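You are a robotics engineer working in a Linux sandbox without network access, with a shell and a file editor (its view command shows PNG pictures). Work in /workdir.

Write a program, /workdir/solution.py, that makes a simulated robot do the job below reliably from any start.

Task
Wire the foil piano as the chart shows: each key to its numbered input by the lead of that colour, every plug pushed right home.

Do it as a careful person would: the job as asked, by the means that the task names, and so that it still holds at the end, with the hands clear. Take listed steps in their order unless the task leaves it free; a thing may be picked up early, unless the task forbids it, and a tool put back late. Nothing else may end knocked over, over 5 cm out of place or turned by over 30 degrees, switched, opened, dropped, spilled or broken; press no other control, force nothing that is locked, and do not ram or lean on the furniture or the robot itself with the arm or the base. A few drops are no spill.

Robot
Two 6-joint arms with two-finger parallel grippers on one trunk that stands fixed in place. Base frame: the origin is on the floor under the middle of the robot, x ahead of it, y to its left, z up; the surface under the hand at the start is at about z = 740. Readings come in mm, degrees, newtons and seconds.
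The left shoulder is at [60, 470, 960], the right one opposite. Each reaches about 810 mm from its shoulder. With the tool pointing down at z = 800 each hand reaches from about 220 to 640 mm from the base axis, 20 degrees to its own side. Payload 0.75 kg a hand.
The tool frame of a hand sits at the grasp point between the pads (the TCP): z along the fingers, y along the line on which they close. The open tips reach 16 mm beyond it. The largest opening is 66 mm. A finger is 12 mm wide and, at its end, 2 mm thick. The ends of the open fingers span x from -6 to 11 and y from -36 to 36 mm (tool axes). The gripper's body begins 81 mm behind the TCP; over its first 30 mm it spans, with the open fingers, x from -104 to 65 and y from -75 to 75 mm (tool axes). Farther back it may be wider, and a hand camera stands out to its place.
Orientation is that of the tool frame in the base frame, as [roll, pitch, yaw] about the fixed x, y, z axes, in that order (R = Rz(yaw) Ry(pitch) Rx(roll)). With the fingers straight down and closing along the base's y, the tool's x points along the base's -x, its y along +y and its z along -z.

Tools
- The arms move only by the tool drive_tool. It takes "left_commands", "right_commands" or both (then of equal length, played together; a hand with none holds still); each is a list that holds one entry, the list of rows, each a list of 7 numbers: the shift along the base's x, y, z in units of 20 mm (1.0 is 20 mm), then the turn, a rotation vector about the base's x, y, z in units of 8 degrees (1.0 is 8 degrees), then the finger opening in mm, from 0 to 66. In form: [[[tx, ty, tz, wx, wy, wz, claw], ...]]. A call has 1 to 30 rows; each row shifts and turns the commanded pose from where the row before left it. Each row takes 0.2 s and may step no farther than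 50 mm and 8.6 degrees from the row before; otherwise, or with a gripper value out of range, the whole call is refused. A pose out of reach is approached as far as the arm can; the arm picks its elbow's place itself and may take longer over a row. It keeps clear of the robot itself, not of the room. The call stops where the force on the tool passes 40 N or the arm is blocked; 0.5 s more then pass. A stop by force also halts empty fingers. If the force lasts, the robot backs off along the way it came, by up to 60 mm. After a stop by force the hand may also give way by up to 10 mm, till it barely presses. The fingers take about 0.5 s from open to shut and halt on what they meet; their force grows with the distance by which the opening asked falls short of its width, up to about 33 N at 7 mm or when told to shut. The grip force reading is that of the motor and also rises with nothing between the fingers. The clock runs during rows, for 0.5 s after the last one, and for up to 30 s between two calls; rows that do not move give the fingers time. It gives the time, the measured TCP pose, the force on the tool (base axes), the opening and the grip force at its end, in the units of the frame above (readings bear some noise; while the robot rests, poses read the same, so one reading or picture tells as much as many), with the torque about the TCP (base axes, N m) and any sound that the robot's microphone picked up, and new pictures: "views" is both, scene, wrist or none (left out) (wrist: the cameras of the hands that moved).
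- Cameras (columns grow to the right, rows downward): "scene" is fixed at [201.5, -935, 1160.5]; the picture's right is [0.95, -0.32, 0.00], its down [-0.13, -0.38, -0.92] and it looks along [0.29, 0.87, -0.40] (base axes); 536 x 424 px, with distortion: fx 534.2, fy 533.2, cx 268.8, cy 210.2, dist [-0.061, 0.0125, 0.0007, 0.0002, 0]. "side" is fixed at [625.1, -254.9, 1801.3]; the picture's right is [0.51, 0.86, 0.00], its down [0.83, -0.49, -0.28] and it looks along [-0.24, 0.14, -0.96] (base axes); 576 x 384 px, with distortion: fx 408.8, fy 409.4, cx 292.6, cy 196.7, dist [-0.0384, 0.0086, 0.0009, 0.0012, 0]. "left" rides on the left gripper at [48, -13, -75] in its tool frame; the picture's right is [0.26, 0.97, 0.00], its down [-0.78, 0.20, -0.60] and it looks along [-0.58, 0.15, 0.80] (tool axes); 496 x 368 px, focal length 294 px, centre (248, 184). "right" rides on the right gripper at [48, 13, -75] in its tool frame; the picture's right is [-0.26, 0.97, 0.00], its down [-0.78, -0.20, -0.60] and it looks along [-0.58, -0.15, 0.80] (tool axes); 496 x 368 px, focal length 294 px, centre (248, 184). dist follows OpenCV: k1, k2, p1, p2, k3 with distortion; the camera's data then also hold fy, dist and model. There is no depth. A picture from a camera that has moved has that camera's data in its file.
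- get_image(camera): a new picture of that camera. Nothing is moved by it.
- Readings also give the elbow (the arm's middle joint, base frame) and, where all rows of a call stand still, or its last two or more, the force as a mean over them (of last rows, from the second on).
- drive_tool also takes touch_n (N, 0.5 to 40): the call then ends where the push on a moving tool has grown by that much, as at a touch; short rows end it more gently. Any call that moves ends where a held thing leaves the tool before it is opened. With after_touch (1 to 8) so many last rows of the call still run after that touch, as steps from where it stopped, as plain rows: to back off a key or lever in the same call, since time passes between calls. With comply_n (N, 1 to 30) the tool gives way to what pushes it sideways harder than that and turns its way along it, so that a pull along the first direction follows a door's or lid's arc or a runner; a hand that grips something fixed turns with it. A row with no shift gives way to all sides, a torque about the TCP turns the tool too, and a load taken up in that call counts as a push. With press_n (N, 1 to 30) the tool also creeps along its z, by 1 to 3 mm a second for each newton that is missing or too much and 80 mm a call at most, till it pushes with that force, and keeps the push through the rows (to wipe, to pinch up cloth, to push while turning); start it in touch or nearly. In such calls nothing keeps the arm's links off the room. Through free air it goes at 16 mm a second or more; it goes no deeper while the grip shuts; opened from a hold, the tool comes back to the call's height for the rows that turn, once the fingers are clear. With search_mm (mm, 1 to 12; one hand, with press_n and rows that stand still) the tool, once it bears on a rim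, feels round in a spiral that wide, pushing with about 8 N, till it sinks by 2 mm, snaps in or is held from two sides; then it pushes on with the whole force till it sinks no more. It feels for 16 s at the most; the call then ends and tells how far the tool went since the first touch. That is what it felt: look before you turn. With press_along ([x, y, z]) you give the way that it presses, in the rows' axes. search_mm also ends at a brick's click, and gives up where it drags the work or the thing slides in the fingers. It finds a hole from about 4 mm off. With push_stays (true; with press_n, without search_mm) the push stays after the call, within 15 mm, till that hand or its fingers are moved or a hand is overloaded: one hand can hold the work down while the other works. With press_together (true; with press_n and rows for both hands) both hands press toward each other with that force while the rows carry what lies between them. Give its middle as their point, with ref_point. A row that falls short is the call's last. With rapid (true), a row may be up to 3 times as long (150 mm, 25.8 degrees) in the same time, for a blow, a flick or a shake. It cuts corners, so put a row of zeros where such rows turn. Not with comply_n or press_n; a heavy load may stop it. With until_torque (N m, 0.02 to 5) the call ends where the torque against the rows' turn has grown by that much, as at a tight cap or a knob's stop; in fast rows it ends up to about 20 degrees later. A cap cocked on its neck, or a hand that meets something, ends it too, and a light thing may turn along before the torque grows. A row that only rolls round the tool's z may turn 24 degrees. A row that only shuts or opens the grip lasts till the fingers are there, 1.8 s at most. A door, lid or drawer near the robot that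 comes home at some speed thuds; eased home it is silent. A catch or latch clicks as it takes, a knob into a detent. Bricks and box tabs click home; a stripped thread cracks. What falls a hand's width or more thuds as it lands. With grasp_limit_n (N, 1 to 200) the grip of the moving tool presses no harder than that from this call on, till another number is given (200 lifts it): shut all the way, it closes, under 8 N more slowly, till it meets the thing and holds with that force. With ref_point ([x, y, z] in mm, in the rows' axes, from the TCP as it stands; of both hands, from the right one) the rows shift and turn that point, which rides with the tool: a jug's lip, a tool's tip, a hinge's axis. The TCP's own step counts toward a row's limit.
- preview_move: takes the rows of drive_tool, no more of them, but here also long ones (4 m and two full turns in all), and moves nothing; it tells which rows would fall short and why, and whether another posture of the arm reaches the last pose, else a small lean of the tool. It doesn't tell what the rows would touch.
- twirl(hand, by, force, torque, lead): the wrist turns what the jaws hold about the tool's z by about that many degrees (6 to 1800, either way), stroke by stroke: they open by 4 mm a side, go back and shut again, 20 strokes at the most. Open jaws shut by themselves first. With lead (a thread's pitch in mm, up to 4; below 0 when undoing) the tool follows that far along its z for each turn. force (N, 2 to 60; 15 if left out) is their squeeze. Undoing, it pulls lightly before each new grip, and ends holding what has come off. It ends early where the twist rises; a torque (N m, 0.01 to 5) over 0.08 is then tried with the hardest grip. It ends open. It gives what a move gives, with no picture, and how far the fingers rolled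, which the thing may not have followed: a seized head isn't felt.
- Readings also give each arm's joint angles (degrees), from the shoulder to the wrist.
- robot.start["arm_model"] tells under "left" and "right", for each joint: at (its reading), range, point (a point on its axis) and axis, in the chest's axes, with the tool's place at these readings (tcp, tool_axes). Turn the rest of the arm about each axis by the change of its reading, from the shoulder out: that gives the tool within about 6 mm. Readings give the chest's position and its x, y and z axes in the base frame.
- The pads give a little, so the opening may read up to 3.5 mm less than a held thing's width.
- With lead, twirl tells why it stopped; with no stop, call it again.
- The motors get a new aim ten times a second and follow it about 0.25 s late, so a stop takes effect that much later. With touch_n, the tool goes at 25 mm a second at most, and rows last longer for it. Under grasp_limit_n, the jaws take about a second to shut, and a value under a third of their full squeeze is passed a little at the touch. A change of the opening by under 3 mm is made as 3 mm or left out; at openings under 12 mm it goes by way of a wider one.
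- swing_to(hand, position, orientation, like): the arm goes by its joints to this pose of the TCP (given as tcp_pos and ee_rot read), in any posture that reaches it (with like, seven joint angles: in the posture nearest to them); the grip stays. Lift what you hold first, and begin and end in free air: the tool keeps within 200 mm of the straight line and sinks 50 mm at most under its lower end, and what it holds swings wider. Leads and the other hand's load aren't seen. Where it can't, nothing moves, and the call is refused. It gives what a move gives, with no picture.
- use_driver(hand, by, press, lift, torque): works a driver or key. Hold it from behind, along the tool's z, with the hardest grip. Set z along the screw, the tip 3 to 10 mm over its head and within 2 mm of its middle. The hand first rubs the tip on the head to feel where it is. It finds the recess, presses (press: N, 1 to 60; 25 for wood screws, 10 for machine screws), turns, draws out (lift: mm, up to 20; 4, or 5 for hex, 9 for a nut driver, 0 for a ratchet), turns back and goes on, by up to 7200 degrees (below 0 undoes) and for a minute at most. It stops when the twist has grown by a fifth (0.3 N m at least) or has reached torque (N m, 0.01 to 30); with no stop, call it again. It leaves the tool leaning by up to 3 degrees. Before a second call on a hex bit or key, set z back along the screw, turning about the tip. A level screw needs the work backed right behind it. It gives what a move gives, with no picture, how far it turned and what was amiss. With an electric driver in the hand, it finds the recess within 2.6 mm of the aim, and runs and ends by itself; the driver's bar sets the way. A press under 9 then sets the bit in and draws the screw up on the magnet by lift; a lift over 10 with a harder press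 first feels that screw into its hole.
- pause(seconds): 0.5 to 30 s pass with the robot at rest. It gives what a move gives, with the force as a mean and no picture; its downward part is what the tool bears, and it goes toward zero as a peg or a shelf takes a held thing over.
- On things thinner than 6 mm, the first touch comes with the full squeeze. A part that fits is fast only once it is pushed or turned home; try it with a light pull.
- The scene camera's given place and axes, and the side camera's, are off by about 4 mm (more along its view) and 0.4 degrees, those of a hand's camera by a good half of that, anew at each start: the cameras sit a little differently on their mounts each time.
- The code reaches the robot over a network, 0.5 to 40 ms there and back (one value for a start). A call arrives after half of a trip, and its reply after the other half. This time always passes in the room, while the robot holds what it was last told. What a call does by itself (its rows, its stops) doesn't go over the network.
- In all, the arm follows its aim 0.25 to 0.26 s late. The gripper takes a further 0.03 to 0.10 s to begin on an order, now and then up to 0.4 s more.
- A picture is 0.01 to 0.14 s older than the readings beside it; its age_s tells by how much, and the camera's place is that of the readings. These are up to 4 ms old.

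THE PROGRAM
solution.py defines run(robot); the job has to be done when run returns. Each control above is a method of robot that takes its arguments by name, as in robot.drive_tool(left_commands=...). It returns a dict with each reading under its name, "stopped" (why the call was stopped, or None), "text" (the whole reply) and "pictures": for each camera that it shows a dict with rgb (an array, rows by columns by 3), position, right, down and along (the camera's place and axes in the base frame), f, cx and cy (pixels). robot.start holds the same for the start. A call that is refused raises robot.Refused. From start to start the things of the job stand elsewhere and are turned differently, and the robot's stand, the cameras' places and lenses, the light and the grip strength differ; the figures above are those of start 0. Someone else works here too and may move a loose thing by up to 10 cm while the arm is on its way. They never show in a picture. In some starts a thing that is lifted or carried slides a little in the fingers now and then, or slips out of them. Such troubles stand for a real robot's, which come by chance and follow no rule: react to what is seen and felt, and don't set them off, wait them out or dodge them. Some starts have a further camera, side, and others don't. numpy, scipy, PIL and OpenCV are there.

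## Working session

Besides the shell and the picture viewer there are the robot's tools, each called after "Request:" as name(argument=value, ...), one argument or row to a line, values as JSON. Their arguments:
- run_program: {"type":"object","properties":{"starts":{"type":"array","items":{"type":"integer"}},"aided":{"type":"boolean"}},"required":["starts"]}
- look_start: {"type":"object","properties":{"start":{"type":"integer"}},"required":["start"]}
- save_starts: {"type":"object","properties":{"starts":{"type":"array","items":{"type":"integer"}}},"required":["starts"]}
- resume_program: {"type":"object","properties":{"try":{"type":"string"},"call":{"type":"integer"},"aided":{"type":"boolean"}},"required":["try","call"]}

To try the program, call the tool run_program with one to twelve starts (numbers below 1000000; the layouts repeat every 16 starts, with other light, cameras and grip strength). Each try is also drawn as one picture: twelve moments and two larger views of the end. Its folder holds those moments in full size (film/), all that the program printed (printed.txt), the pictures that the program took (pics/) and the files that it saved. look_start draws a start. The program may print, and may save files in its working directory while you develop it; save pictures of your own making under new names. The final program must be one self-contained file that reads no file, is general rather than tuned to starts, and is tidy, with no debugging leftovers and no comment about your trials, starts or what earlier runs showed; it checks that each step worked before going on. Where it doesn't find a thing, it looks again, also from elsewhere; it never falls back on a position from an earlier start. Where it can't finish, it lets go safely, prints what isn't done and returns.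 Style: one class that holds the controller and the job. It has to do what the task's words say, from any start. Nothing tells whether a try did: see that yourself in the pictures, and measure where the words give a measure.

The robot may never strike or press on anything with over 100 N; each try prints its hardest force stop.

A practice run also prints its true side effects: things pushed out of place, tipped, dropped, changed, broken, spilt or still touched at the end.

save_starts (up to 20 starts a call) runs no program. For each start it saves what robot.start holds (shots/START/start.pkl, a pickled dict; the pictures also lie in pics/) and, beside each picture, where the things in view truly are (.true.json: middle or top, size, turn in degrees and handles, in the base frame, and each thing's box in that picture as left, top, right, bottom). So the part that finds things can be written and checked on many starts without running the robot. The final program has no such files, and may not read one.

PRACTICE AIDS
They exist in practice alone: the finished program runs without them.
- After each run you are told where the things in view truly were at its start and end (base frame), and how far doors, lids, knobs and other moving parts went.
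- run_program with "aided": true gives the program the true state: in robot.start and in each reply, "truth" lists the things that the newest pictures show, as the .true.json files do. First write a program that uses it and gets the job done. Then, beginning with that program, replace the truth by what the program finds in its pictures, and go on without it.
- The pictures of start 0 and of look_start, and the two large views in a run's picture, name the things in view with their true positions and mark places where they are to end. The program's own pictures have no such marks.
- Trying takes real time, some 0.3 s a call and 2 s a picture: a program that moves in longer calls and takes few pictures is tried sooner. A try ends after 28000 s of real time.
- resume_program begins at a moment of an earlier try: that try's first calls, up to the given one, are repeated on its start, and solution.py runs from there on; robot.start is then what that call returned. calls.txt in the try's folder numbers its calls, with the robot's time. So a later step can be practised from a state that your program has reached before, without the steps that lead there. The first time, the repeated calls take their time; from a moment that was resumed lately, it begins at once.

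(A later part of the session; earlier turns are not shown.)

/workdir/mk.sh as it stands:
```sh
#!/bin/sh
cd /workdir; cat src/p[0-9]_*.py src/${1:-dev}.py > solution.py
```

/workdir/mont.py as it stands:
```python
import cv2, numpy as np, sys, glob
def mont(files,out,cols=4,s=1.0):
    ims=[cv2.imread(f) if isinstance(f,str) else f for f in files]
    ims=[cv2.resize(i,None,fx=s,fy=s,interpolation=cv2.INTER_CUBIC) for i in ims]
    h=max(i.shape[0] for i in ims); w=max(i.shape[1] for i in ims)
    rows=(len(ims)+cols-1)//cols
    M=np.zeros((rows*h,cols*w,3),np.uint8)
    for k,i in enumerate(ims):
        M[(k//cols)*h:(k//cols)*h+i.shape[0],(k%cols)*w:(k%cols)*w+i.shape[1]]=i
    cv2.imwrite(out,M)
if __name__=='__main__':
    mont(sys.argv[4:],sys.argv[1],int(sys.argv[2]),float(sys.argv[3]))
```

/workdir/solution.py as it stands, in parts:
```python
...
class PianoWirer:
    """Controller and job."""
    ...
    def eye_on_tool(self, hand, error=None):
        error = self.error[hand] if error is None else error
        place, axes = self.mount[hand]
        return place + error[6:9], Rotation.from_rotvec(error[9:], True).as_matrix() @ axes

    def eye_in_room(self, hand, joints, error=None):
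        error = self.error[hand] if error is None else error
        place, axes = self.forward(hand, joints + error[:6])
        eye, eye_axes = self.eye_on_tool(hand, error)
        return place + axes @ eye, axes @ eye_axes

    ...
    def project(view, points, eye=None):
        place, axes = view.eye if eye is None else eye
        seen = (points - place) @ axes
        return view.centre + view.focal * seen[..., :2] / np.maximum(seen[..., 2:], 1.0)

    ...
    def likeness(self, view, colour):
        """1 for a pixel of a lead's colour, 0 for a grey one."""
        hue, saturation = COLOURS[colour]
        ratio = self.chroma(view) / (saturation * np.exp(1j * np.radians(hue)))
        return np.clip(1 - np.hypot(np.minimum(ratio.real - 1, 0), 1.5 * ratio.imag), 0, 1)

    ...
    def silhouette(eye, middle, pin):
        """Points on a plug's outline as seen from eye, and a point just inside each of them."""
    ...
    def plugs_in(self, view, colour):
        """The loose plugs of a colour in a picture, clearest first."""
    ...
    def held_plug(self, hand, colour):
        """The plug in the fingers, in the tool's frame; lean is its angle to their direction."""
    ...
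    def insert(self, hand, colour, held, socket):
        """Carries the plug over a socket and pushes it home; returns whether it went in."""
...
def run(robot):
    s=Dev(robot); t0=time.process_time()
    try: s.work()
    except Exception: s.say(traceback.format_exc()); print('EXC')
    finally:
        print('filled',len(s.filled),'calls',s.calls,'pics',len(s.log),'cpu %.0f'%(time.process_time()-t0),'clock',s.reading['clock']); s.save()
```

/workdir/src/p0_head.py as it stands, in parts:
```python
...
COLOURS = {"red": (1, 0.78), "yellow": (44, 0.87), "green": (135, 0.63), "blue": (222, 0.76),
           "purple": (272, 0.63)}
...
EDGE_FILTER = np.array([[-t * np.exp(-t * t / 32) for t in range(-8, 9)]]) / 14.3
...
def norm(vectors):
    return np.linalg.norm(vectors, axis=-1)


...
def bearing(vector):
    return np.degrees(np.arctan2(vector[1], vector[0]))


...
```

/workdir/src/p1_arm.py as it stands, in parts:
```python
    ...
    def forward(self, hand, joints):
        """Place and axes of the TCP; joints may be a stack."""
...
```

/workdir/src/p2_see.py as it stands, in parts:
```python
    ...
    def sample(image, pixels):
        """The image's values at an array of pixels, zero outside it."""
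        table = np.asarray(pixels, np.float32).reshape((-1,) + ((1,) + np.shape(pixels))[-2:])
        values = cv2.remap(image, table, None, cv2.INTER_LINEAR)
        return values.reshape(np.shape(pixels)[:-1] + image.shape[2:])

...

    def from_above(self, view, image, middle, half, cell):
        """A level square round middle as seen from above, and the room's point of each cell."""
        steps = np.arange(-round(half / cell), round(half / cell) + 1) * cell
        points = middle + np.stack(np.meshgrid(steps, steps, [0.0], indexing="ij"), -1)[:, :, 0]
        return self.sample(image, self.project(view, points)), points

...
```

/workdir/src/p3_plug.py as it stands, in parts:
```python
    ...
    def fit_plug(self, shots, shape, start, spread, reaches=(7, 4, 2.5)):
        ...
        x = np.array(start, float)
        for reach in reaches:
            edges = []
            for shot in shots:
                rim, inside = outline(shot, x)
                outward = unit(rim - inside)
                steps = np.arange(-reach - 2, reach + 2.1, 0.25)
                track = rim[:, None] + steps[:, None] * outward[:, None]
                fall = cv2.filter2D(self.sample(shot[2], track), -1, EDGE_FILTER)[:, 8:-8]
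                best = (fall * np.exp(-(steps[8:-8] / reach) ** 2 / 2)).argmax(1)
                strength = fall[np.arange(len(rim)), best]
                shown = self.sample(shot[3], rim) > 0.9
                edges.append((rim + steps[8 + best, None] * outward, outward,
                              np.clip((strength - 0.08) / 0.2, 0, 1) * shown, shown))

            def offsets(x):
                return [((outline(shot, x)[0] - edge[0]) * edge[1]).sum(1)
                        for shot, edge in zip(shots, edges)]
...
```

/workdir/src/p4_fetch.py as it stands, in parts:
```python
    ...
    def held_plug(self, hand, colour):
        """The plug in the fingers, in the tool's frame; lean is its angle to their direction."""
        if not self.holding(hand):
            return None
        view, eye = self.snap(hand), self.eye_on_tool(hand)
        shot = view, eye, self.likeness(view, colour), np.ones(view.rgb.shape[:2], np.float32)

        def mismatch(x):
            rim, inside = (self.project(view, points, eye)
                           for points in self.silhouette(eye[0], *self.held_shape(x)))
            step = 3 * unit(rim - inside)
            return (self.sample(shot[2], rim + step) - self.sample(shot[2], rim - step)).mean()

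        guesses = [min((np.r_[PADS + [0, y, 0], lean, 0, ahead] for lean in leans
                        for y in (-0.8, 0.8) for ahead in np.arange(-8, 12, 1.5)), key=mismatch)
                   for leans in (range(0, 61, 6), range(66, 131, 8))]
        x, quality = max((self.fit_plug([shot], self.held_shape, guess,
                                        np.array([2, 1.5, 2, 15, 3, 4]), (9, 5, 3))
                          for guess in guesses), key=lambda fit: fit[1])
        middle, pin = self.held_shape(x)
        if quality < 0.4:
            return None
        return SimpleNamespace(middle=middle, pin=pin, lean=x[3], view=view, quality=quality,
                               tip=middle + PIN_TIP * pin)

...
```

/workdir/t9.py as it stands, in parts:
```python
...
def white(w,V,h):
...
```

View /workdir/runs/013_start1/film.png

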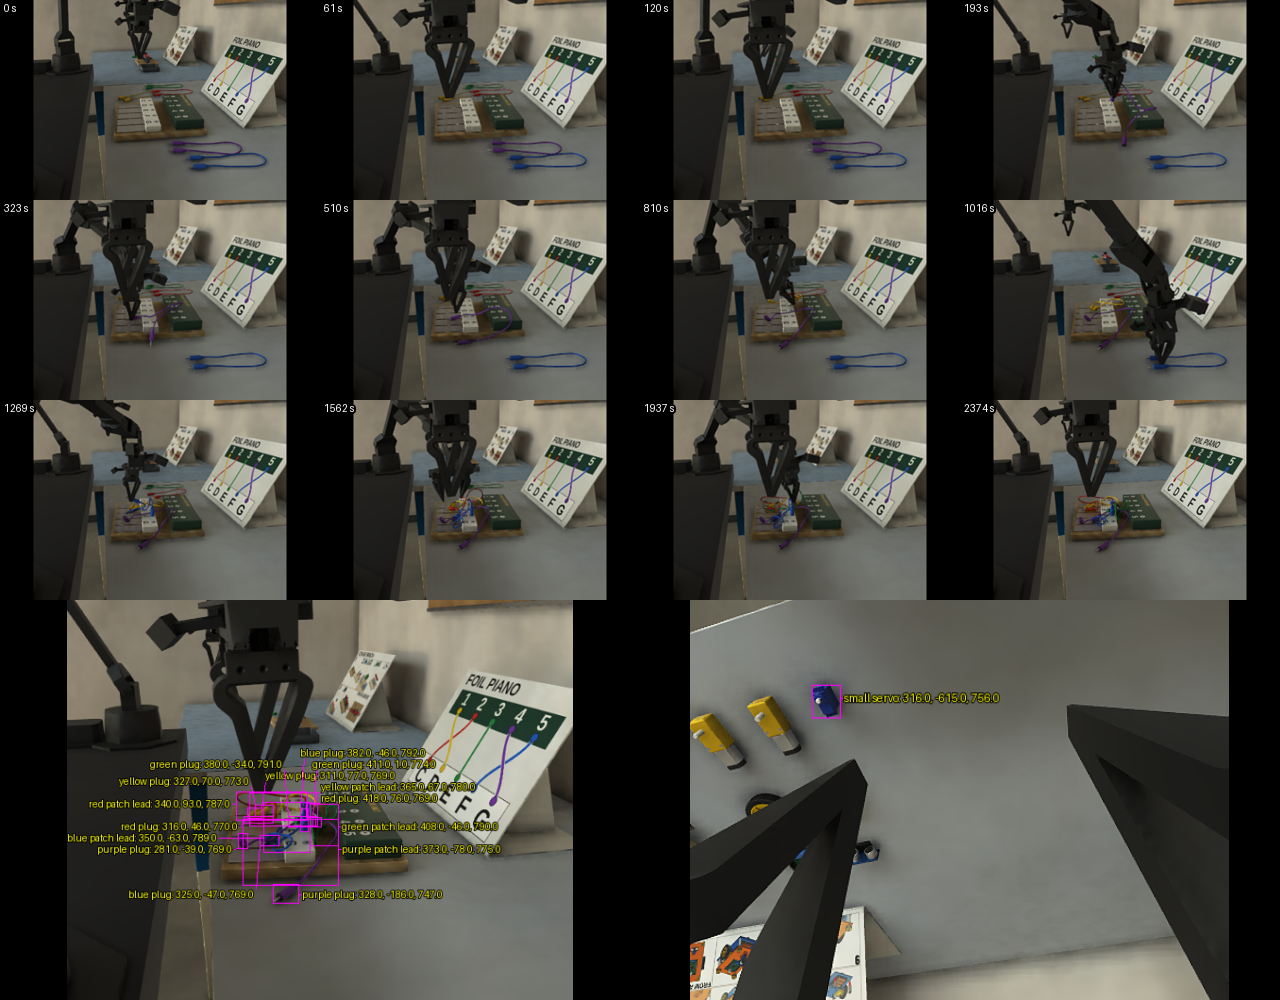

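```bash
cd /workdir && cat > ld.py <<'E'
import pickle,numpy as np,glob,sys,importlib,types,cv2,json
sys.path.insert(0,'/workdir')
import solution as S
from types import SimpleNamespace as NS
from mont import mont
np.set_printoptions(precision=1,suppress=True,linewidth=200)
def load(run,mod=S):
    d=glob.glob('/workdir/runs/%s*'%run)[0] if not run.startswith('/') else run
    d=('/workdir/runs/'+run) if glob.glob('/workdir/runs/'+run) else d
    st,L=pickle.load(open(d+'/log.pkl','rb'))
    w=mod.PianoWirer.__new__(mod.PianoWirer); w.sightings=[]; w.lying={}; w.__dict__.update(st)
    V=[NS(**v) for v in L]
    fs=sorted((f for f in glob.glob(d+'/pics/*.png') if not f.split('/')[-1].startswith('000_') and ('left' in f or 'right' in f)),key=lambda f:int(f.split('/')[-1].split('_')[0]))
    for i,v in enumerate(V):
        v.eye=w.eye_in_room(v.hand,v.joints)
        if v.rgb is None: v.file=fs[i]; v.rgb=cv2.imread(fs[i])[...,::-1].copy()
    assert len(fs)==len(V),(len(fs),len(V))
    return w,V
def over(w,v,eye,middle,pin,img=None,k=4,half=75,col=(0,255,0)):
    rim,_=w.silhouette(eye[0],middle,pin); c=w.project(v,middle,eye).astype(int)
    im=np.clip(v.rgb[...,::-1]*1.6,0,255).astype(np.uint8) if img is None else cv2.cvtColor(np.uint8(img*255),cv2.COLOR_GRAY2BGR)
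    M=np.array([[k,0,-k*(c[0]-half)],[0,k,-k*(c[1]-half)]],float)
    o=cv2.warpAffine(im,M,(2*half*k,2*half*k),flags=cv2.INTER_CUBIC)
    for p in w.project(v,np.r_[rim,[middle+27*pin]],eye): cv2.circle(o,tuple(np.int32(np.round(M@[*p,1]))),1,col,-1)
    return o
E
python3 - <<'E'
from ld import *
w,V=load('013_start1')
print([(v.n,t['centre'],t['yaw']) for v in V[::12] for t in v.truth if 'piano' in t['name']])
print(V[34].truth)
ims=[]
for n in (34,35,36,37):
    v=V[n]; w.snap=lambda h:v; w.holding=lambda h:True
    p=w.held_plug(v.hand,'purple'); print(n,p.lean,p.middle,p.quality)
    e=w.eye_on_tool(v.hand)
    ims+=[over(w,v,e,p.middle,p.pin,k=3,half=65),over(w,v,e,p.middle,p.pin,w.likeness(v,'purple'),k=3,half=65,col=(0,0,255))]
v=V[33]; p=w.plugs_in(v,'purple')[0]; print(p.middle,p.pin)
ims+=[over(w,v,v.eye,p.middle,p.pin,k=4,half=48),over(w,v,v.eye,p.middle,p.pin,w.likeness(v,'purple'),k=4,half=48,col=(0,0,255))]
v=V[64]; p=w.plugs_in(v,'yellow')[0]; print(p.middle,p.pin)
ims+=[over(w,v,v.eye,p.middle,p.pin,k=4,half=48),over(w,v,v.eye,p.middle,p.pin,w.likeness(v,'yellow'),k=4,half=48,col=(0,0,255))]
mont(ims,'v/a.png',4)
E
```

```text
[(0, [403.0, -1.0, 766.0], -94.0), (12, [403.0, -1.0, 766.0], -94.0), (36, [403.0, -1.0, 766.0], -94.0), (48, [398.0, -5.0, 766.0], -96.0), (60, [398.0, -5.0, 766.0], -96.0), (72, [398.0, -5.0, 766.0], -96.0), (84, [398.0, -5.0, 766.0], -96.0), (96, [398.0, -3.0, 766.0], -96.0), (108, [398.0, -4.0, 766.0], -96.0), (120, [398.0, -4.0, 766.0], -96.0), (132, [398.0, -3.0, 766.0], -96.0), (144, [396.0, 0.0, 766.0], -96.0), (156, [399.0, 3.0, 766.0], -97.0), (168, [399.0, 3.0, 766.0], -97.0), (180, [399.0, 3.0, 766.0], -97.0), (192, [399.0, 3.0, 766.0], -97.0), (204, [399.0, 3.0, 766.0], -97.0)]
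[{'name': 'red patch lead', 'centre': [569.0, 294.0, 744.0], 'corners': [[485.0, 308.0, 751.0], [484.0, 266.0, 746.0], [628.0, 273.0, 742.0], [629.0, 321.0, 742.0]], 'top_z': 751.0}, {'name': 'red plug', 'centre': [462.0, 306.0, 749.0], 'size': [12.0, 12.0, 51.0], 'yaw': 95.0, 'tilt': 85, 'foot_top_z': [740.0, 757.0]}, {'name': 'red plug', 'centre': [461.0, 263.0, 746.0], 'size': [12.0, 12.0, 51.0], 'yaw': 100.0, 'tilt': 90, 'foot_top_z': [740.0, 753.0]}, {'name': 'yellow patch lead', 'centre': [407.0, 287.0, 743.0], 'corners': [[322.0, 267.0, 746.0], [340.0, 231.0, 746.0], [470.0, 294.0, 742.0], [454.0, 336.0, 742.0]], 'top_z': 746.0}, {'name': 'yellow plug', 'centre': [301.0, 256.0, 746.0], 'size': [12.0, 12.0, 51.0], 'yaw': 117.0, 'tilt': 90, 'foot_top_z': [740.0, 752.0]}, {'name': 'yellow plug', 'centre': [319.0, 220.0, 746.0], 'size': [12.0, 12.0, 51.0], 'yaw': 117.0, 'tilt': 90, 'foot_top_z': [740.0, 752.0]}, {'name': 'green patch lead', 'centre': [555.0, 400.0, 743.0], 'corners': [[477.0, 415.0, 746.0], [463.0, 383.0, 746.0], [618.0, 382.0, 742.0], [615.0, 428.0, 742.0]], 'top_z': 746.0}, {'name': 'green plug', 'centre': [454.0, 415.0, 746.0], 'size': [12.0, 12.0, 51.0], 'yaw': 89.0, 'tilt': 90, 'foot_top_z': [740.0, 752.0]}, {'name': 'green plug', 'centre': [440.0, 379.0, 746.0], 'size': [12.0, 12.0, 51.0], 'yaw': 98.0, 'tilt': 90, 'foot_top_z': [740.0, 753.0]}, {'name': 'blue patch lead', 'centre': [555.0, -300.0, 743.0], 'corners': [[469.0, -312.0, 746.0], [619.0, -325.0, 742.0], [624.0, -288.0, 742.0], [473.0, -272.0, 746.0]], 'top_z': 746.0}, {'name': 'blue plug', 'centre': [450.0, -270.0, 746.0], 'size': [12.0, 12.0, 51.0], 'yaw': 84.0, 'tilt': 90, 'foot_top_z': [740.0, 753.0]}, {'name': 'blue plug', 'centre': [446.0, -309.0, 746.0], 'size': [12.0, 12.0, 51.0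], 'yaw': 84.0, 'tilt': 90, 'foot_top_z': [740.0, 752.0]}, {'name': 'purple patch lead', 'centre': [523.0, -230.0, 755.0], 'corners': [[436.0, -231.0, 792.0], [572.0, -265.0, 748.0], [589.0, -224.0, 742.0], [449.0, -189.0, 746.0]], 'top_z': 792.0}, {'name': 'purple plug', 'centre': [426.0, -184.0, 746.0], 'size': [12.0, 12.0, 51.0], 'yaw': 77.0, 'tilt': 90, 'foot_top_z': [739.0, 753.0]}, {'name': 'purple plug', 'centre': [413.0, -226.0, 793.0], 'size': [12.0, 12.0, 51.0], 'yaw': 78.0, 'tilt': 92, 'foot_top_z': [786.0, 800.0]}, {'name': 'foil piano', 'centre': [403.0, -1.0, 766.0], 'size': [280.0, 280.0, 52.0], 'yaw': -94.0, 'tilt': 0, 'foot_top_z': [740.0, 792.0]}]
34 101.53894671907211 [ 5.8 -0.1 10.2] 0.782608695652174
35 15.737968619849811 [6.8 0.7 8.1] 0.8478260869565217
36 12.660190181480663 [ 6.4 -0.1 12.9] 0.7391304347826086
37 18.110988535947254 [6.8 0.5 9.3] 0.8478260869565217
[ 422.1 -228.6  745.5] [-1.   0.2 -0.2]
[308.6 251.6 750.4] [-0.9 -0.4 -0.2]
```

View /workdir/v/a.png

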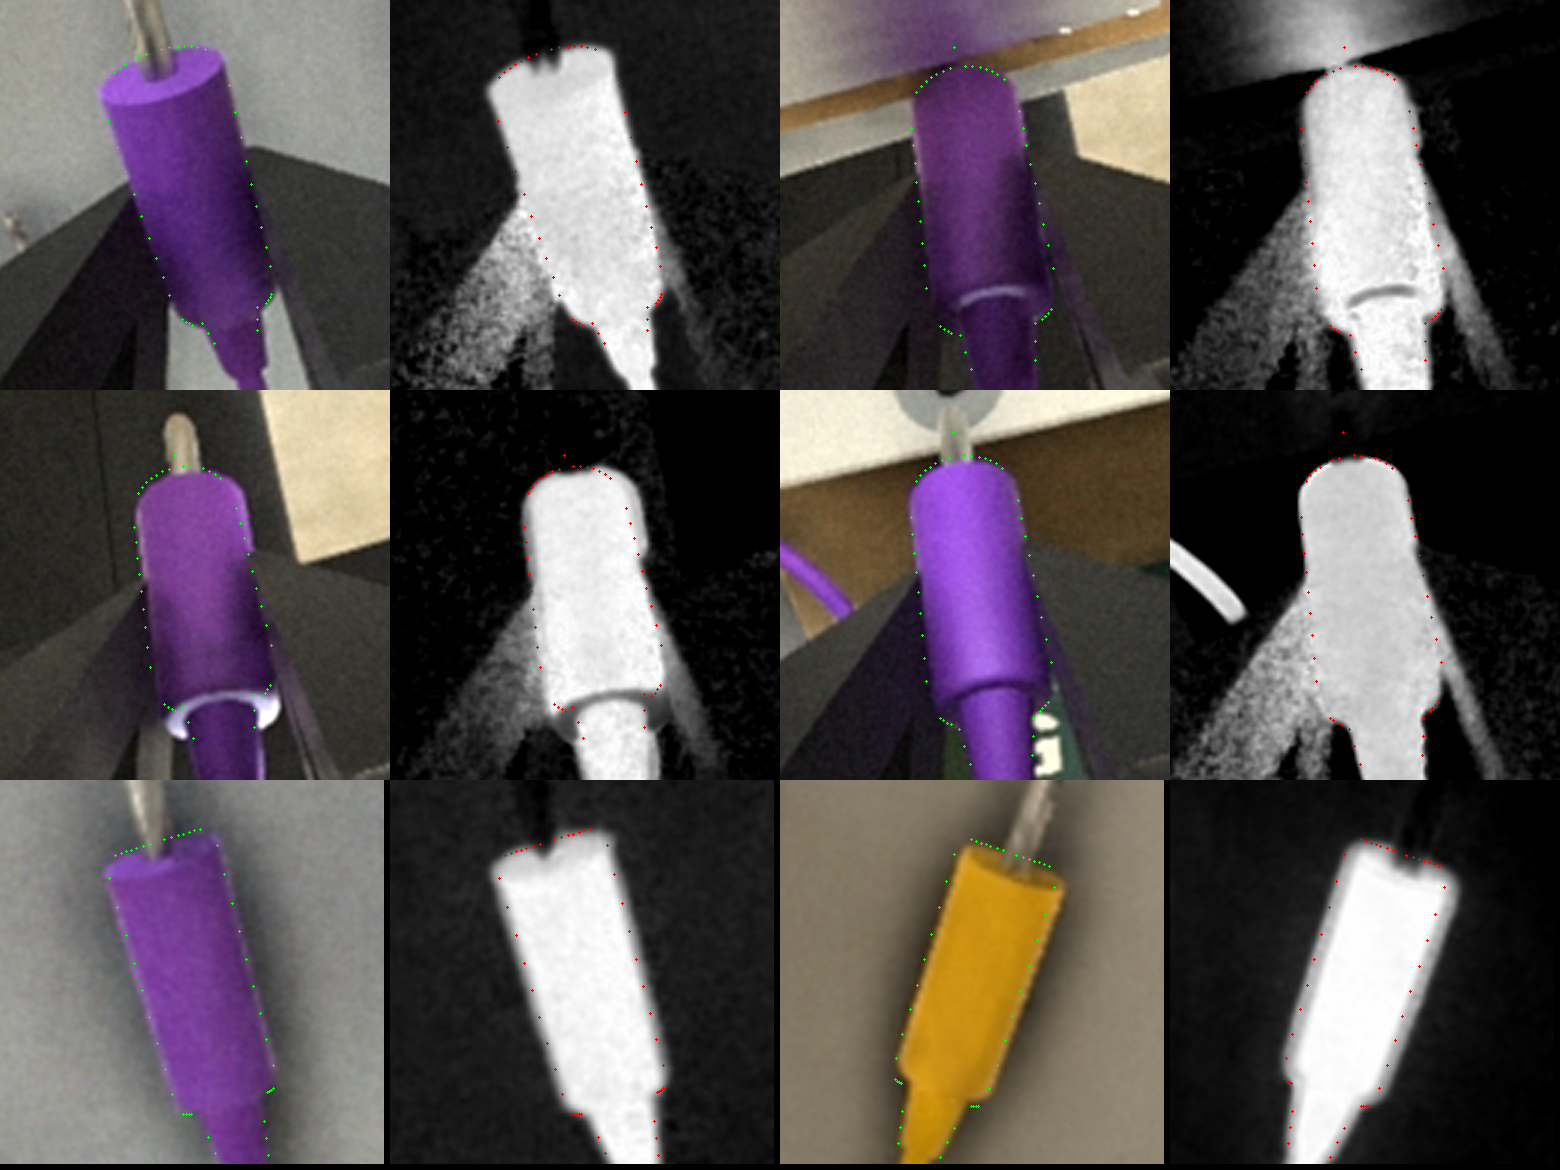

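```bash
cd /workdir && grep -E "pushed|drive|---|swivelled" runs/013_start1/trace.txt | tail -n +33 | sed -e 's/stopped in row 10 (\w* hand)//; s/; the commanded pose is now the measured one//; s/tool went since the first touch//' | cut -c1-190; python3 - <<'E'
from ld import *
w,V=load('013_start1')
for n in range(34,42):
    print(n,w.forward(V[n].hand,V[n].joints)[0],[(t['centre'],t['yaw'],t['tilt']) for t in V[n].truth if t['name'] in('purple plug','foil piano')])
E
```

```text
527/104 t1146    drive : it sank and bears again, or is held from two sides ['the left : [-9.0, -0.1, -11.6]']
528/105 t1162 pushed 16 snap False depth 8.7 l q 0.87 lean 26.8 mid [ 6.2 -1.2  6.9] op 11.0 tip-sock [-6.9 -2.1 -8.7] | err [-10.8  -1.4   1. ] tilt 4 true 3
529/105 t1162    drive : it sank and bears again, or is held from two sides ['the left : [0.2, 1.0, -8.4]', 'heard: snap']
530/106 t1171 pushed 28 snap True depth 13.6 l q 0.89 lean 27.3 mid [ 4.8 -1.2  3.7] op 11.0 tip-sock [ -6.3  -2.8 -13.6] | err [-10.6  -2.9  -0. ] tilt 5 true 1
532/106 t1175 --- blue 5
570/115 t1262 swivelled right NONE 11.0
605/121 t1328 swivelled r q 0.57 lean -9.3 mid [5.9 2.3 0.8] op 11.0 | err [ 0.7  0.2 10.2] tilt 40 true 42
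622/123 t1366 pushed 16 snap False depth -9.2 r q 0.52 lean 104.1 mid [-0.1 -0.8 11.8] op 11.0 tip-sock [-21.2 -18.6   9.2] | err [-16.3  -2.9  -0.2] tilt 27 true 90
624/124 t1378 pushed 28 snap False depth -21.7 r q 0.57 lean 5.2 mid [ 1.8  1.8 14.9] op 11.0 tip-sock [ 12.  -42.   21.7] | err [-11.6  -4.   -2. ] tilt 74 true 90
661/130 t1445 --- red C
690/136 t1500 swivelled l q 0.67 lean 8.7 mid [ 5.5 -0.8  6.9] op 11.0 | err [-2.1  2.4  0.5] tilt 21 true 15
700/137 t1517    drive : it sank and bears again, or is held from two sides ['the left : [-0.2, 0.2, -8.2]']
701/138 t1522 pushed 16 snap False depth 8.1 l q 0.80 lean 18.5 mid [ 4.2 -1.   7.7] op 11.0 tip-sock [-2.  -2.4 -8.1] | err [-4.4 -3.2  0.6] tilt 3 true 4
702/138 t1522    drive None ['the left : [-0.2, 0.9, -0.5]']
703/139 t1540 pushed 28 snap False depth 6.8 l q 0.76 lean 17.3 mid [ 4.9 -1.1  6. ] op 11.0 tip-sock [-2.5 -2.3 -6.8] | err [-5.7 -2.6  1.9] tilt 3 true 5
734/144 t1593 swivelled l q 0.83 lean 6.1 mid [ 7.2 -1.  11.7] op 11.0 | err [-2.4  7.3  2.4] tilt 24 true 17
749/145 t1617    drive None ['the left : [5.0, 0.1, -6.6]']
750/146 t1635 pushed 16 snap False depth 0.2 l q 0.83 lean 34.2 mid [ 6.9 -1.2 10.5] op 11.0 tip-sock [-0.9 -8.1 -0.2] | err [-7.6 -0.1  1.9] tilt 20 true 29
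751/146 t1635    drive : it sank and bears again, or is held from two sides ['the left : [16.4, -0.4, -38.3]']
751/146 t1648 pushed 28 snap False depth 39.2 l q 0.83 lean 34.2 mid [ 6.9 -1.2 10.5] op 7.6 tip-sock [ 17.3  -7.5 -39.2] | err [  9.4   0.9 -36.7] tilt 18 true 29
776/151 t1694 swivelled l q 0.63 lean 12.1 mid [ 5.8 -0.5 15.9] op 11.0 | err [-5.4 11.6 -4.3] tilt 18 true 4
790/152 t1716    drive : it sank and bears again, or is held from two sides ['the left : [2.4, 2.6, -20.3]']
791/153 t1733 pushed 16 snap False depth 8.9 l q 0.74 lean 69.4 mid [ 5.1 -0.9  8.5] op 11.0 tip-sock [-13.2  -2.6  -8.9] | err [-0.3  4.7 -2.1] tilt 49 true 69
792/153 t1733    drive : it sank and bears again, or is held from two sides ['the left : [13.7, -4.1, -12.9]']
793/154 t1746 pushed 28 snap False depth 31.9 l q 0.57 lean 7.5 mid [ 1.  -1.3 12. ] op 10.8 tip-sock [ 35.6  -7.6 -31.9] | err [  6.2   3.  -11. ] tilt 15 true 110
825/159 t1803 swivelled l q 0.70 lean 25.8 mid [ 4.6 -0.6 12. ] op 10.6 | err [ 1.2 12.4  3.1] tilt 4 true 4
840/160 t1828    drive : it sank and bears again, or is held from two sides ['the left : [6.4, -2.2, -22.0]']
841/161 t1839 pushed 16 snap False depth -11.8 l q 0.74 lean 112.9 mid [ 4.3 -1.4  5.8] op 11.0 tip-sock [-18.   -1.5  11.8] | err [-6.1  3.6  5. ] tilt 90 true 83
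842/161 t1839    drive : it sank and bears again, or is held from two sides ['the left : [7.1, -3.2, -11.2]']
843/162 t1850 pushed 28 snap False depth 0.2 l q 0.74 lean 112.9 mid [ 4.3 -1.4  5.8] op 11.0 tip-sock [-8.4 -6.1 -0.2] | err [-6.1  2.7 -2.1] tilt 88 true 111
860/164 t1882 --- green E
883/169 t1924 swivelled l q 0.89 lean 8.2 mid [ 6.1 -0.7  8. ] op 11.0 | err [-5.8 12.6 -0.2] tilt 22 true 18
898/170 t1947    drive : it sank and bears again, or is held from two sides ['the left : [6.1, -0.2, -18.4]']
899/171 t1965 pushed 16 snap False depth 3.3 l q 0.67 lean 70.8 mid [ 2.5 -0.7  7.2] op 11.0 tip-sock [-14.6  -2.2  -3.3] | err [-7.2  4.5 -0.5] tilt 60 true 69
900/171 t1965    drive : it sank and bears again, or is held from two sides ['the left : [11.9, -4.2, -20.0]']
900/171 t1977 pushed 28 snap False depth 23.3 l q 0.67 lean 70.8 mid [ 2.5 -0.7  7.2] op 7.0 tip-sock [ -0.1  -9.3 -23.3] | err [  7.2  -1.7 -20.4] tilt 60 true 69
944/185 t2048 swivelled l q 0.80 lean 11.9 mid [ 3.9 -0.4 10.7] op 11.0 | err [-6.8 11.9 -1.4] tilt 18 true 15
955/186 t2067    drive None ['the left : [4.1, -3.3, -2.9]']
956/187 t2084 pushed 16 snap False depth 0.5 l q 0.78 lean 21.9 mid [ 4.4 -1.1  7.6] op 11.0 tip-sock [ 4.4 -2.4 -0.5] | err [-9.7  3.7  1. ] tilt 7 true 15
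957/187 t2084    drive : it sank and bears again, or is held from two sides ['the left : [22.3, -5.1, -36.7]']
957/187 t2103 pushed 28 snap False depth 37.3 l q 0.78 lean 21.9 mid [ 4.4 -1.1  7.6] op 6.7 tip-sock [ 28.5  -7.7 -37.3] | err [ 12.8 -14.4 -18.9] tilt 8 true 86
993/197 t2166 swivelled l q 0.59 lean 43.7 mid [-3.5  1.   1.2] op 8.4 | err [-18.8   9.4  -6.9] tilt 14 true 9
1008/198 t2192    drive None ['the left : [3.2, -3.0, -2.3]']
1009/199 t2210 pushed 16 snap False depth 7.4 l q 0.57 lean 31.6 mid [-2.6  0.9  1. ] op 8.2 tip-sock [ 9.4 -3.4 -7.4] | err [ 5.3 12.5 -3.1] tilt 19 true 41
1010/199 t2210    drive None ['the left : [-0.9, -0.2, 0.0]']
1011/200 t2227 pushed 28 snap False depth 6.6 l q 0.57 lean 31.3 mid [-2.   1.  -0.6] op 8.2 tip-sock [ 7.7 -3.5 -6.6] | err [ 4.  13.4 -1.5] tilt 20 true 42
1056/207 t2305 swivelled l q 0.67 lean 23.1 mid [ 2.4 -0.7  6.8] op 11.0 | err [-4.6 12.5  2.2] tilt 7 true 6
1068/208 t2326    drive : it sank and bears again, or is held from two sides ['the left : [5.3, -2.9, -18.1]']
1069/209 t2345 pushed 16 snap False depth 1.1 l q 0.63 lean 75.6 mid [ 1.6 -0.8  6.6] op 11.0 tip-sock [-18.   -0.3  -1.1] | err [-8.1  4.1  0.6] tilt 63 true 70
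1070/209 t2345    drive None ['the left : [14.3, -1.8, -20.0]']
1070/209 t2363 pushed 28 snap False depth 21.5 l q 0.63 lean 75.6 mid [ 1.6 -0.8  6.6] op 8.0 tip-sock [ -0.   -4.8 -21.5] | err [  9.5   0.2 -19. ] tilt 61 true 70
34 [ 421.6 -228.1  803.5] [([426.0, -184.0, 746.0], 77.0, 90), ([413.0, -226.0, 793.0], 78.0, 92), ([403.0, -1.0, 766.0], -94.0, 0)]
35 [260.2 -89.5 789.7] [([382.0, -177.0, 749.0], -13.0, 72), ([255.0, -90.0, 772.0], -85.0, 1), ([403.0, -1.0, 766.0], -94.0, 0)]
36 [256.1 -91.7 839.6] [([383.0, -177.0, 749.0], -10.0, 72), ([251.0, -92.0, 822.0], -85.0, 1), ([403.0, -1.0, 766.0], -94.0, 0)]
37 [ 389.3 -104.3  838.8] [([393.0, -179.0, 750.0], 118.0, 70), ([387.0, -102.0, 823.0], 100.0, 17), ([403.0, -1.0, 766.0], -94.0, 0)]
38 [ 385.7 -103.5  811.1] [([392.0, -180.0, 750.0], 132.0, 70), ([386.0, -101.0, 796.0], 99.0, 2), ([403.0, -1.0, 766.0], -94.0, 0)]
39 [ 383.5 -104.8  810.3] [([392.0, -180.0, 750.0], 132.0, 70), ([384.0, -101.0, 796.0], 99.0, 4), ([403.0, -1.0, 766.0], -94.0, 0)]
40 [326.8 -30.5 953.3] [([382.0, -179.0, 749.0], 99.0, 72), ([319.0, -39.0, 772.0], 126.0, 75), ([398.0, -5.0, 766.0], -96.0, 0)]
41 [328.4 -32.6 823. ] [([382.0, -179.0, 749.0], 99.0, 72), ([319.0, -39.0, 772.0], 126.0, 75), ([398.0, -5.0, 766.0], -96.0, 0)]
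```

```bash
cd /workdir && cat > held.py <<'E'
from ld import *
def true_pin(t):
    a,y=np.radians(t['tilt']),np.radians(t['yaw']+90); return np.array([np.sin(a)*np.cos(y),np.sin(a)*np.sin(y),-np.cos(a)])
def held_set(run):
    w,V=load(run); out=[]
    for v in V:
        if v.grip==0 and 10<v.opening<13 and v.truth:
            place,axes=w.forward(v.hand,v.joints+w.error[v.hand][:6])
            T=[t for t in v.truth if t['name'].endswith('plug')]
            if not T: continue
            t=min(T,key=lambda t:S.norm(t['centre']-place-axes@S.PADS))
            if S.norm(t['centre']-place-axes@S.PADS)>22: continue
            v.pin=axes.T@true_pin(t); v.lean=S.bearing(v.pin[[2,0]]); v.colour=t['name'].split()[0]; v.mid=axes.T@(t['centre']-place)-1.5*v.pin; v.w=w; v.run=run
            out.append(v)
    return out
if __name__=='__main__':
    H=held_set('013_start1'); print(len(H))
    print(' '.join('%d:%s%s %.0f/%.0f'%(v.n,v.hand[0],v.colour[0],v.lean,np.degrees(np.arcsin(v.pin[1]))) for v in H))
E
python3 held.py; python3 - <<'E'
from held import *
H=held_set('013_start1')
pick=[v for v in H if 20<v.lean<50]
seen={};ims=[]
for v in pick:
    if seen.setdefault(v.colour,0)<1+(v.colour in('purple',)):
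        seen[v.colour]+=1; w=v.w
        c=w.project(v,S.PADS,w.eye_on_tool(v.hand)).astype(int)
        rgb=v.rgb/w.white[v.hand]; ch=(rgb[...,0]-(rgb[...,1]+rgb[...,2])/2)+1j*(rgb[...,1]-rgb[...,2])*.866
        r=ch/np.exp(1j*np.radians(S.COLOURS[v.colour][0])); lin=np.clip(r.real-abs(r.imag)*.7,0,None)
        crop=lambda im:cv2.resize(im[max(c[1]-75,0):c[1]+95,c[0]-42:c[0]+42],None,fx=3,fy=3,interpolation=cv2.INTER_CUBIC)
        l=crop(lin); ims+=[crop(np.clip(v.rgb[...,::-1]*1.5,0,255).astype(np.uint8)),cv2.cvtColor(np.uint8(np.clip(l/l.max(),0,1)**.7*255),cv2.COLOR_GRAY2BGR)]
        cv2.putText(ims[-1],'%d %.0f'%(v.n,v.lean),(5,20),0,.6,(0,255,0))
mont(ims,'v/a.png',6)
E
```

```text
98
34:rp 92/0 35:rp 31/-1 36:rp 31/-1 37:rp 30/-6 38:rp 22/-2 39:rp 26/-4 42:lp 75/2 43:lp 36/1 44:lp 36/2 47:lp 75/-5 48:lp 40/-2 49:lp 35/-0 50:lp 36/-0 51:lp 61/-3 52:lp 83/-7 53:lp 85/-6 56:lp 76/8 57:lp 108/5 58:lp 108/5 59:lp 108/5 60:lp 107/5 65:ly 91/-0 66:ly 37/1 67:ly 38/2 68:ly 92/1 69:ly 29/3 70:ly 35/4 73:ly 89/-0 74:ly 30/0 75:ly 31/1 76:ly 29/3 77:ly 82/4 81:ly -88/-10 82:ly 28/-14 83:ly 28/-14 84:ly 16/-1 85:ly 43/-49 86:ly 39/-45 93:rb 99/-1 94:rb 103/-4 95:rb 102/-4 96:rb 102/-3 97:rb 107/-2 100:lb 92/-3 101:lb 36/5 102:lb 37/6 103:lb 26/6 104:lb 32/1 105:lb 33/2 112:rb 90/0 113:rb 113/3 114:rb 113/3 117:rb 85/0 118:rb 65/23 119:rb 65/23 120:rb 66/24 121:rb -3/-2 122:rb 169/-1 123:rb 169/-1 132:lr 90/-1 133:lr 32/0 134:lr 46/-2 135:lr 45/-2 136:lr 15/1 137:lr 20/3 138:lr 22/4 141:lr 75/-6 142:lr 47/-7 143:lr 45/-7 144:lr 12/-0 145:lr 41/-7 148:lr 90/5 149:lr 31/-4 150:lr 31/-4 151:lr 15/-12 152:lr 64/-54 153:lr 148/44 156:lr -95/23 157:lr 30/-5 158:lr 30/-4 159:lr 25/-8 160:lr -48/-54 161:lr -134/60 166:lg 89/1 167:lg 48/3 168:lg 48/3 169:lg 12/3 170:lg 80/4 182:lg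 69/-13 183:lg 41/-10 184:lg 41/-10 185:lg 16/-4 186:lg 41/-8 204:lg -70/7 205:lg 25/3 206:lg 25/2 207:lg 18/4 208:lg -58/11
```

View /workdir/v/a.png

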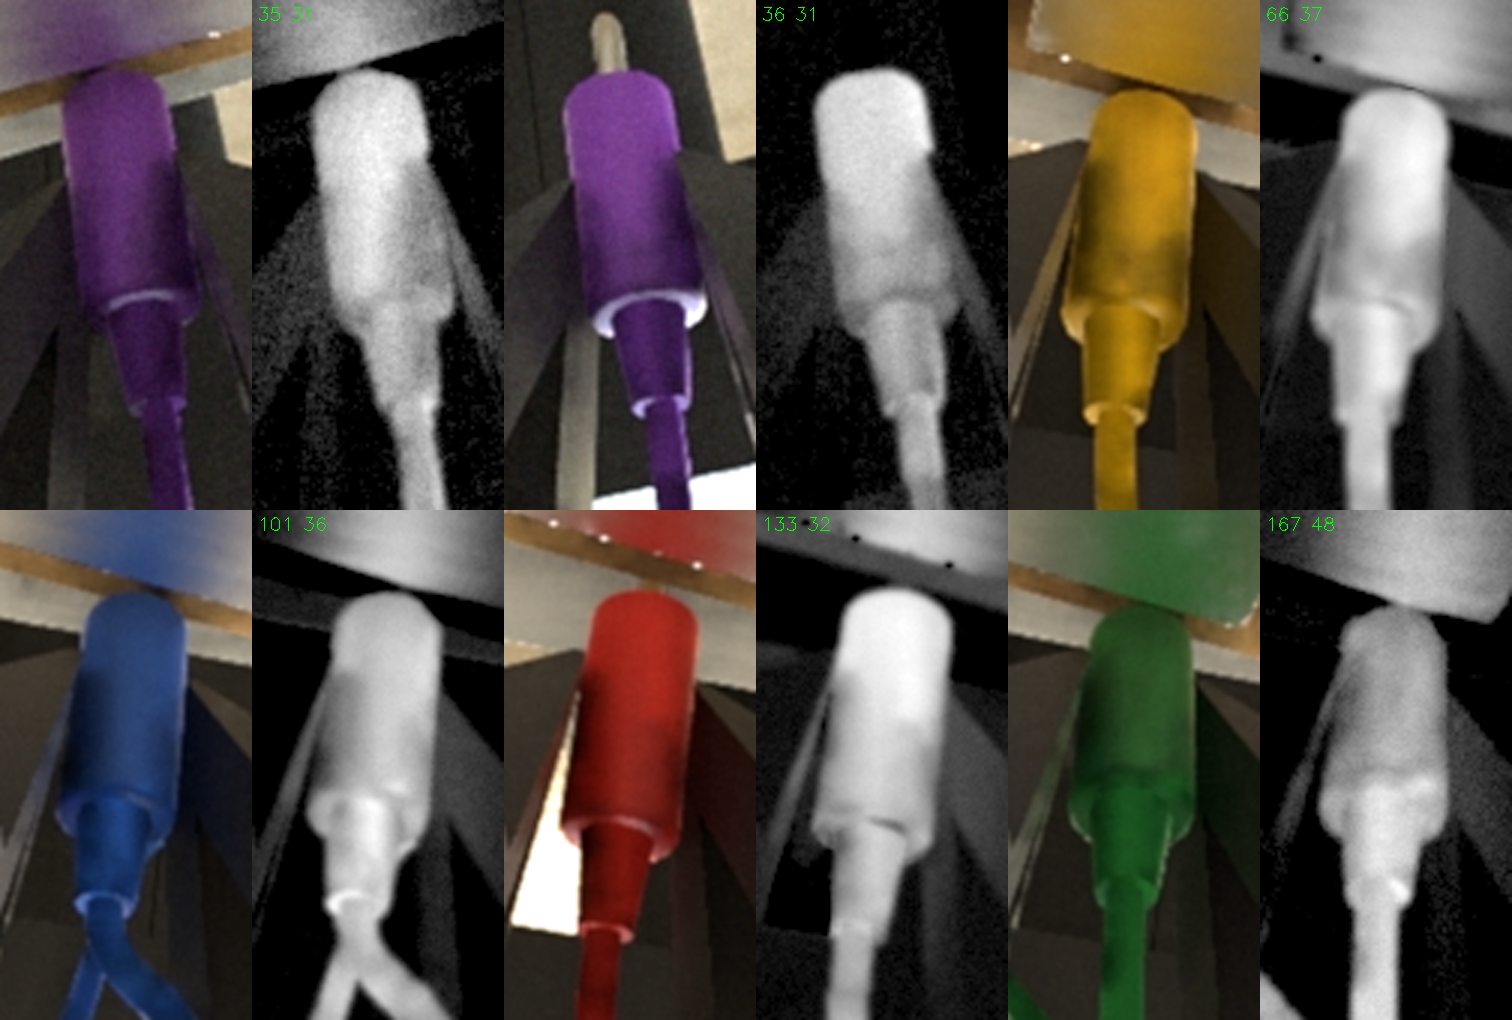

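```bash
cd /workdir && python3 - <<'E'
s=open('src/p2_see.py').read()
s=s.replace('''    def from_above(''','''    def tint(self, view, colour):
        """How much light of a lead's hue each pixel has; unlike saturation it blurs evenly."""
        rgb = cv2.GaussianBlur(view.rgb / self.white[view.hand], (0, 0), 0.6)
        light = rgb @ np.exp(1j * np.radians(np.array([0, 120, 240]) - COLOURS[colour][0]))
        return np.float32(np.maximum(light.real - 0.7 * abs(light.imag), 0))

    def from_above(''')
open('src/p2_see.py','w').write(s)
s=open('src/p3_plug.py').read()
s=s.replace('''                fall = cv2.filter2D(self.sample(shot[2], track), -1, EDGE_FILTER)[:, 8:-8]
''','''                profile = self.sample(shot[2], track)
                fall = cv2.filter2D(profile, -1, EDGE_FILTER)[:, 8:-8]
                fall /= profile.max(1, keepdims=True) + 0.2 * np.median(profile.max(1)) + 1
''')
open('src/p3_plug.py','w').write(s)
s=open('src/p4_fetch.py').read()
s=s.replace("shot = view, eye, self.likeness(view, colour),","shot = view, eye, self.tint(view, colour),")
open('src/p4_fetch.py','w').write(s)
E
./mk.sh dev
cat >> held.py <<'E'
def true_leans(v):
    w=v.w; place,axes=w.forward(v.hand,v.joints+w.error[v.hand][:6])
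    t=min([t for t in v.truth if t['name'].endswith('plug')],key=lambda t:S.norm(t['centre']-place-axes@S.PADS))
    d=-axes[2]; base=S.bearing(d[[2,0]]); r=np.hypot(d[0],d[2]); off=np.degrees(np.arccos(min(1,np.cos(np.radians(t['tilt']))/r)))
    return np.array([base-off,base+off])
def fit(v):
    w=v.w; w.snap=lambda h:v; w.holding=lambda h:True; w.grip={v.hand:0}
    return w.held_plug(v.hand,v.colour)
E
cat > t12.py <<'E'
from held import *
import time
H=[v for r in sys.argv[1:] for v in held_set(r)]; E=[]; t0=time.time()
for v in H:
    p=fit(v); L=true_leans(v)
    if p is None: print('%d:%s%s NONE'%(v.n,v.hand[0],v.colour[0]),end=' | '); continue
    l=L[np.argmin(abs(L-p.lean))]; E.append([l,p.lean-l])
    print('%d:%s%s %.0f%+.0f q%.0f'%(v.n,v.hand[0],v.colour[0],l,p.lean-l,p.quality*10),end=' | ')
E=np.array(E); print('\n',(time.time()-t0)/len(H))
for a,b in((0,45),(45,75),(75,130)):
    e=E[(E[:,0]>a)&(E[:,0]<b),1]; print(a,b,len(e),np.percentile(e,[0,10,50,90,100]))
E
python3 t12.py 013_start1 | tail -n +3
```

```text
0 45 52 [-19.1 -11.   -2.6  -0.4   8. ]
45 75 7 [-23.8 -16.6   0.6  21.6  52. ]
75 130 32 [-22.9 -18.3   0.6  10.8  16.6]
```

```bash
cd /workdir && python3 t12.py 013_start1 | head -1; cat > t13.py <<'E'
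from held import *
H={v.n:v for v in held_set(sys.argv[1])}; ims=[]
for n in map(int,sys.argv[2:]):
    v=H[n]; w=v.w; p=fit(v); e=w.eye_on_tool(v.hand); t=w.tint(v,v.colour)
    c=w.project(v,p.middle,e).astype(int); t=np.clip(t/t[c[1]-30:c[1]+30,c[0]-15:c[0]+15].max(),0,1)**.7
    o=over(w,v,e,p.middle,p.pin,t,k=3,half=84,col=(0,0,255))[:,120:-120].copy(); cv2.putText(o,'%d %.0f %s'%(n,p.lean,true_leans(v).round()),(5,20),0,.6,(0,255,0))
    ims+=[o]
mont(ims,'v/a.png',6)
E
python3 t13.py 013_start1 34 35 36 37 65 66 69 73 100 101 132 133
```

```text
34:rp 92-19 q8 | 35:rp 29-11 q10 | 36:rp 30-8 q9 | 37:rp 29-13 q9 | 38:rp 20-11 q7 | 39:rp 21-15 q7 | 42:lp 75-4 q10 | 43:lp NONE | 44:lp NONE | 47:lp 75-1 q8 | 48:lp 20+3 q10 | 49:lp 25-9 q10 | 50:lp 24-10 q9 | 51:lp 61-12 q8 | 52:lp 83-23 q5 | 53:lp 85-20 q7 | 56:lp 76-4 q10 | 57:lp 108+2 q7 | 58:lp 108+1 q8 | 59:lp 108+1 q8 | 60:lp 107+1 q9 | 65:ly 91+9 q9 | 66:ly 23-6 q9 | 67:ly 22-1 q8 | 68:ly 23-3 q9 | 69:ly 29-4 q10 | 70:ly 35-3 q10 | 73:ly 89+11 q9 | 74:ly 30-19 q8 | 75:ly 30-15 q8 | 76:ly 29-2 q10 | 77:ly 82-11 q10 | 81:ly 88-16 q8 | 82:ly 16-6 q9 | 83:ly 16-3 q6 | 84:ly 16+0 q9 | 85:ly 17+7 q7 | 86:ly 17-8 q6 | 93:rb 99+6 q10 | 94:rb 103-10 q5 | 95:rb 102-5 q7 | 96:rb 102-16 q7 | 97:rb 107+1 q7 | 100:lb 92+8 q9 | 101:lb 23-0 q10 | 102:lb 21-2 q9 | 103:lb 28-3 q9 | 104:lb 33-2 q10 | 105:lb 32-1 q10 | 112:rb 90+9 q8 | 113:rb 113-19 q5 | 114:rb 113-6 q6 | 117:rb 85+17 q9 | 118:rb 71-24 q4 | 119:rb 71+1 q4 | 120:rb 72+52 q5 | 121:rb -5+16 q5 | 122:rb -11+81 q5 | 123:rb 169-76 q6 | 132:lr 90+11 q9 | 133:lr 30-3 q10 | 134:lr 14-1 q9 | 135:lr 15-3 q8 | 136:lr 15-1 q9 | 137:lr 18-1 q10 | 138:lr 19-1 q10 | 141:lr 75-1 q8 | 142:lr 12-2 q9 | 143:lr 13-2 q8 | 144:lr 12-1 q10 | 145:lr 43-6 q10 | 148:lr 90+11 q8 | 149:lr 26-3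 q9 | 150:lr 26-5 q9 | 151:lr 26-3 q10 | 152:lr 89+4 q9 | 153:lr 132-15 q6 | 156:lr 95+9 q8 | 157:lr 25-0 q10 | 158:lr 26+4 q9 | 159:lr 36-7 q10 | 160:lr 106+4 q8 | 161:lr 136-11 q6 | 166:lg 89+10 q9 | 167:lg 13-4 q8 | 168:lg 12-2 q9 | 169:lg 12-1 q7 | 170:lg 79-9 q9 | 182:lg 70+1 q9 | 183:lg 15-4 q8 | 184:lg 15-2 q10 | 185:lg 18+8 q7 | 186:lg 42-12 q9 | 204:lg 70+1 q10 | 205:lg 24-5 q8 | 206:lg 24-6 q9 | 207:lg 28-4 q10 | 208:lg 83-12 q9 | 
```

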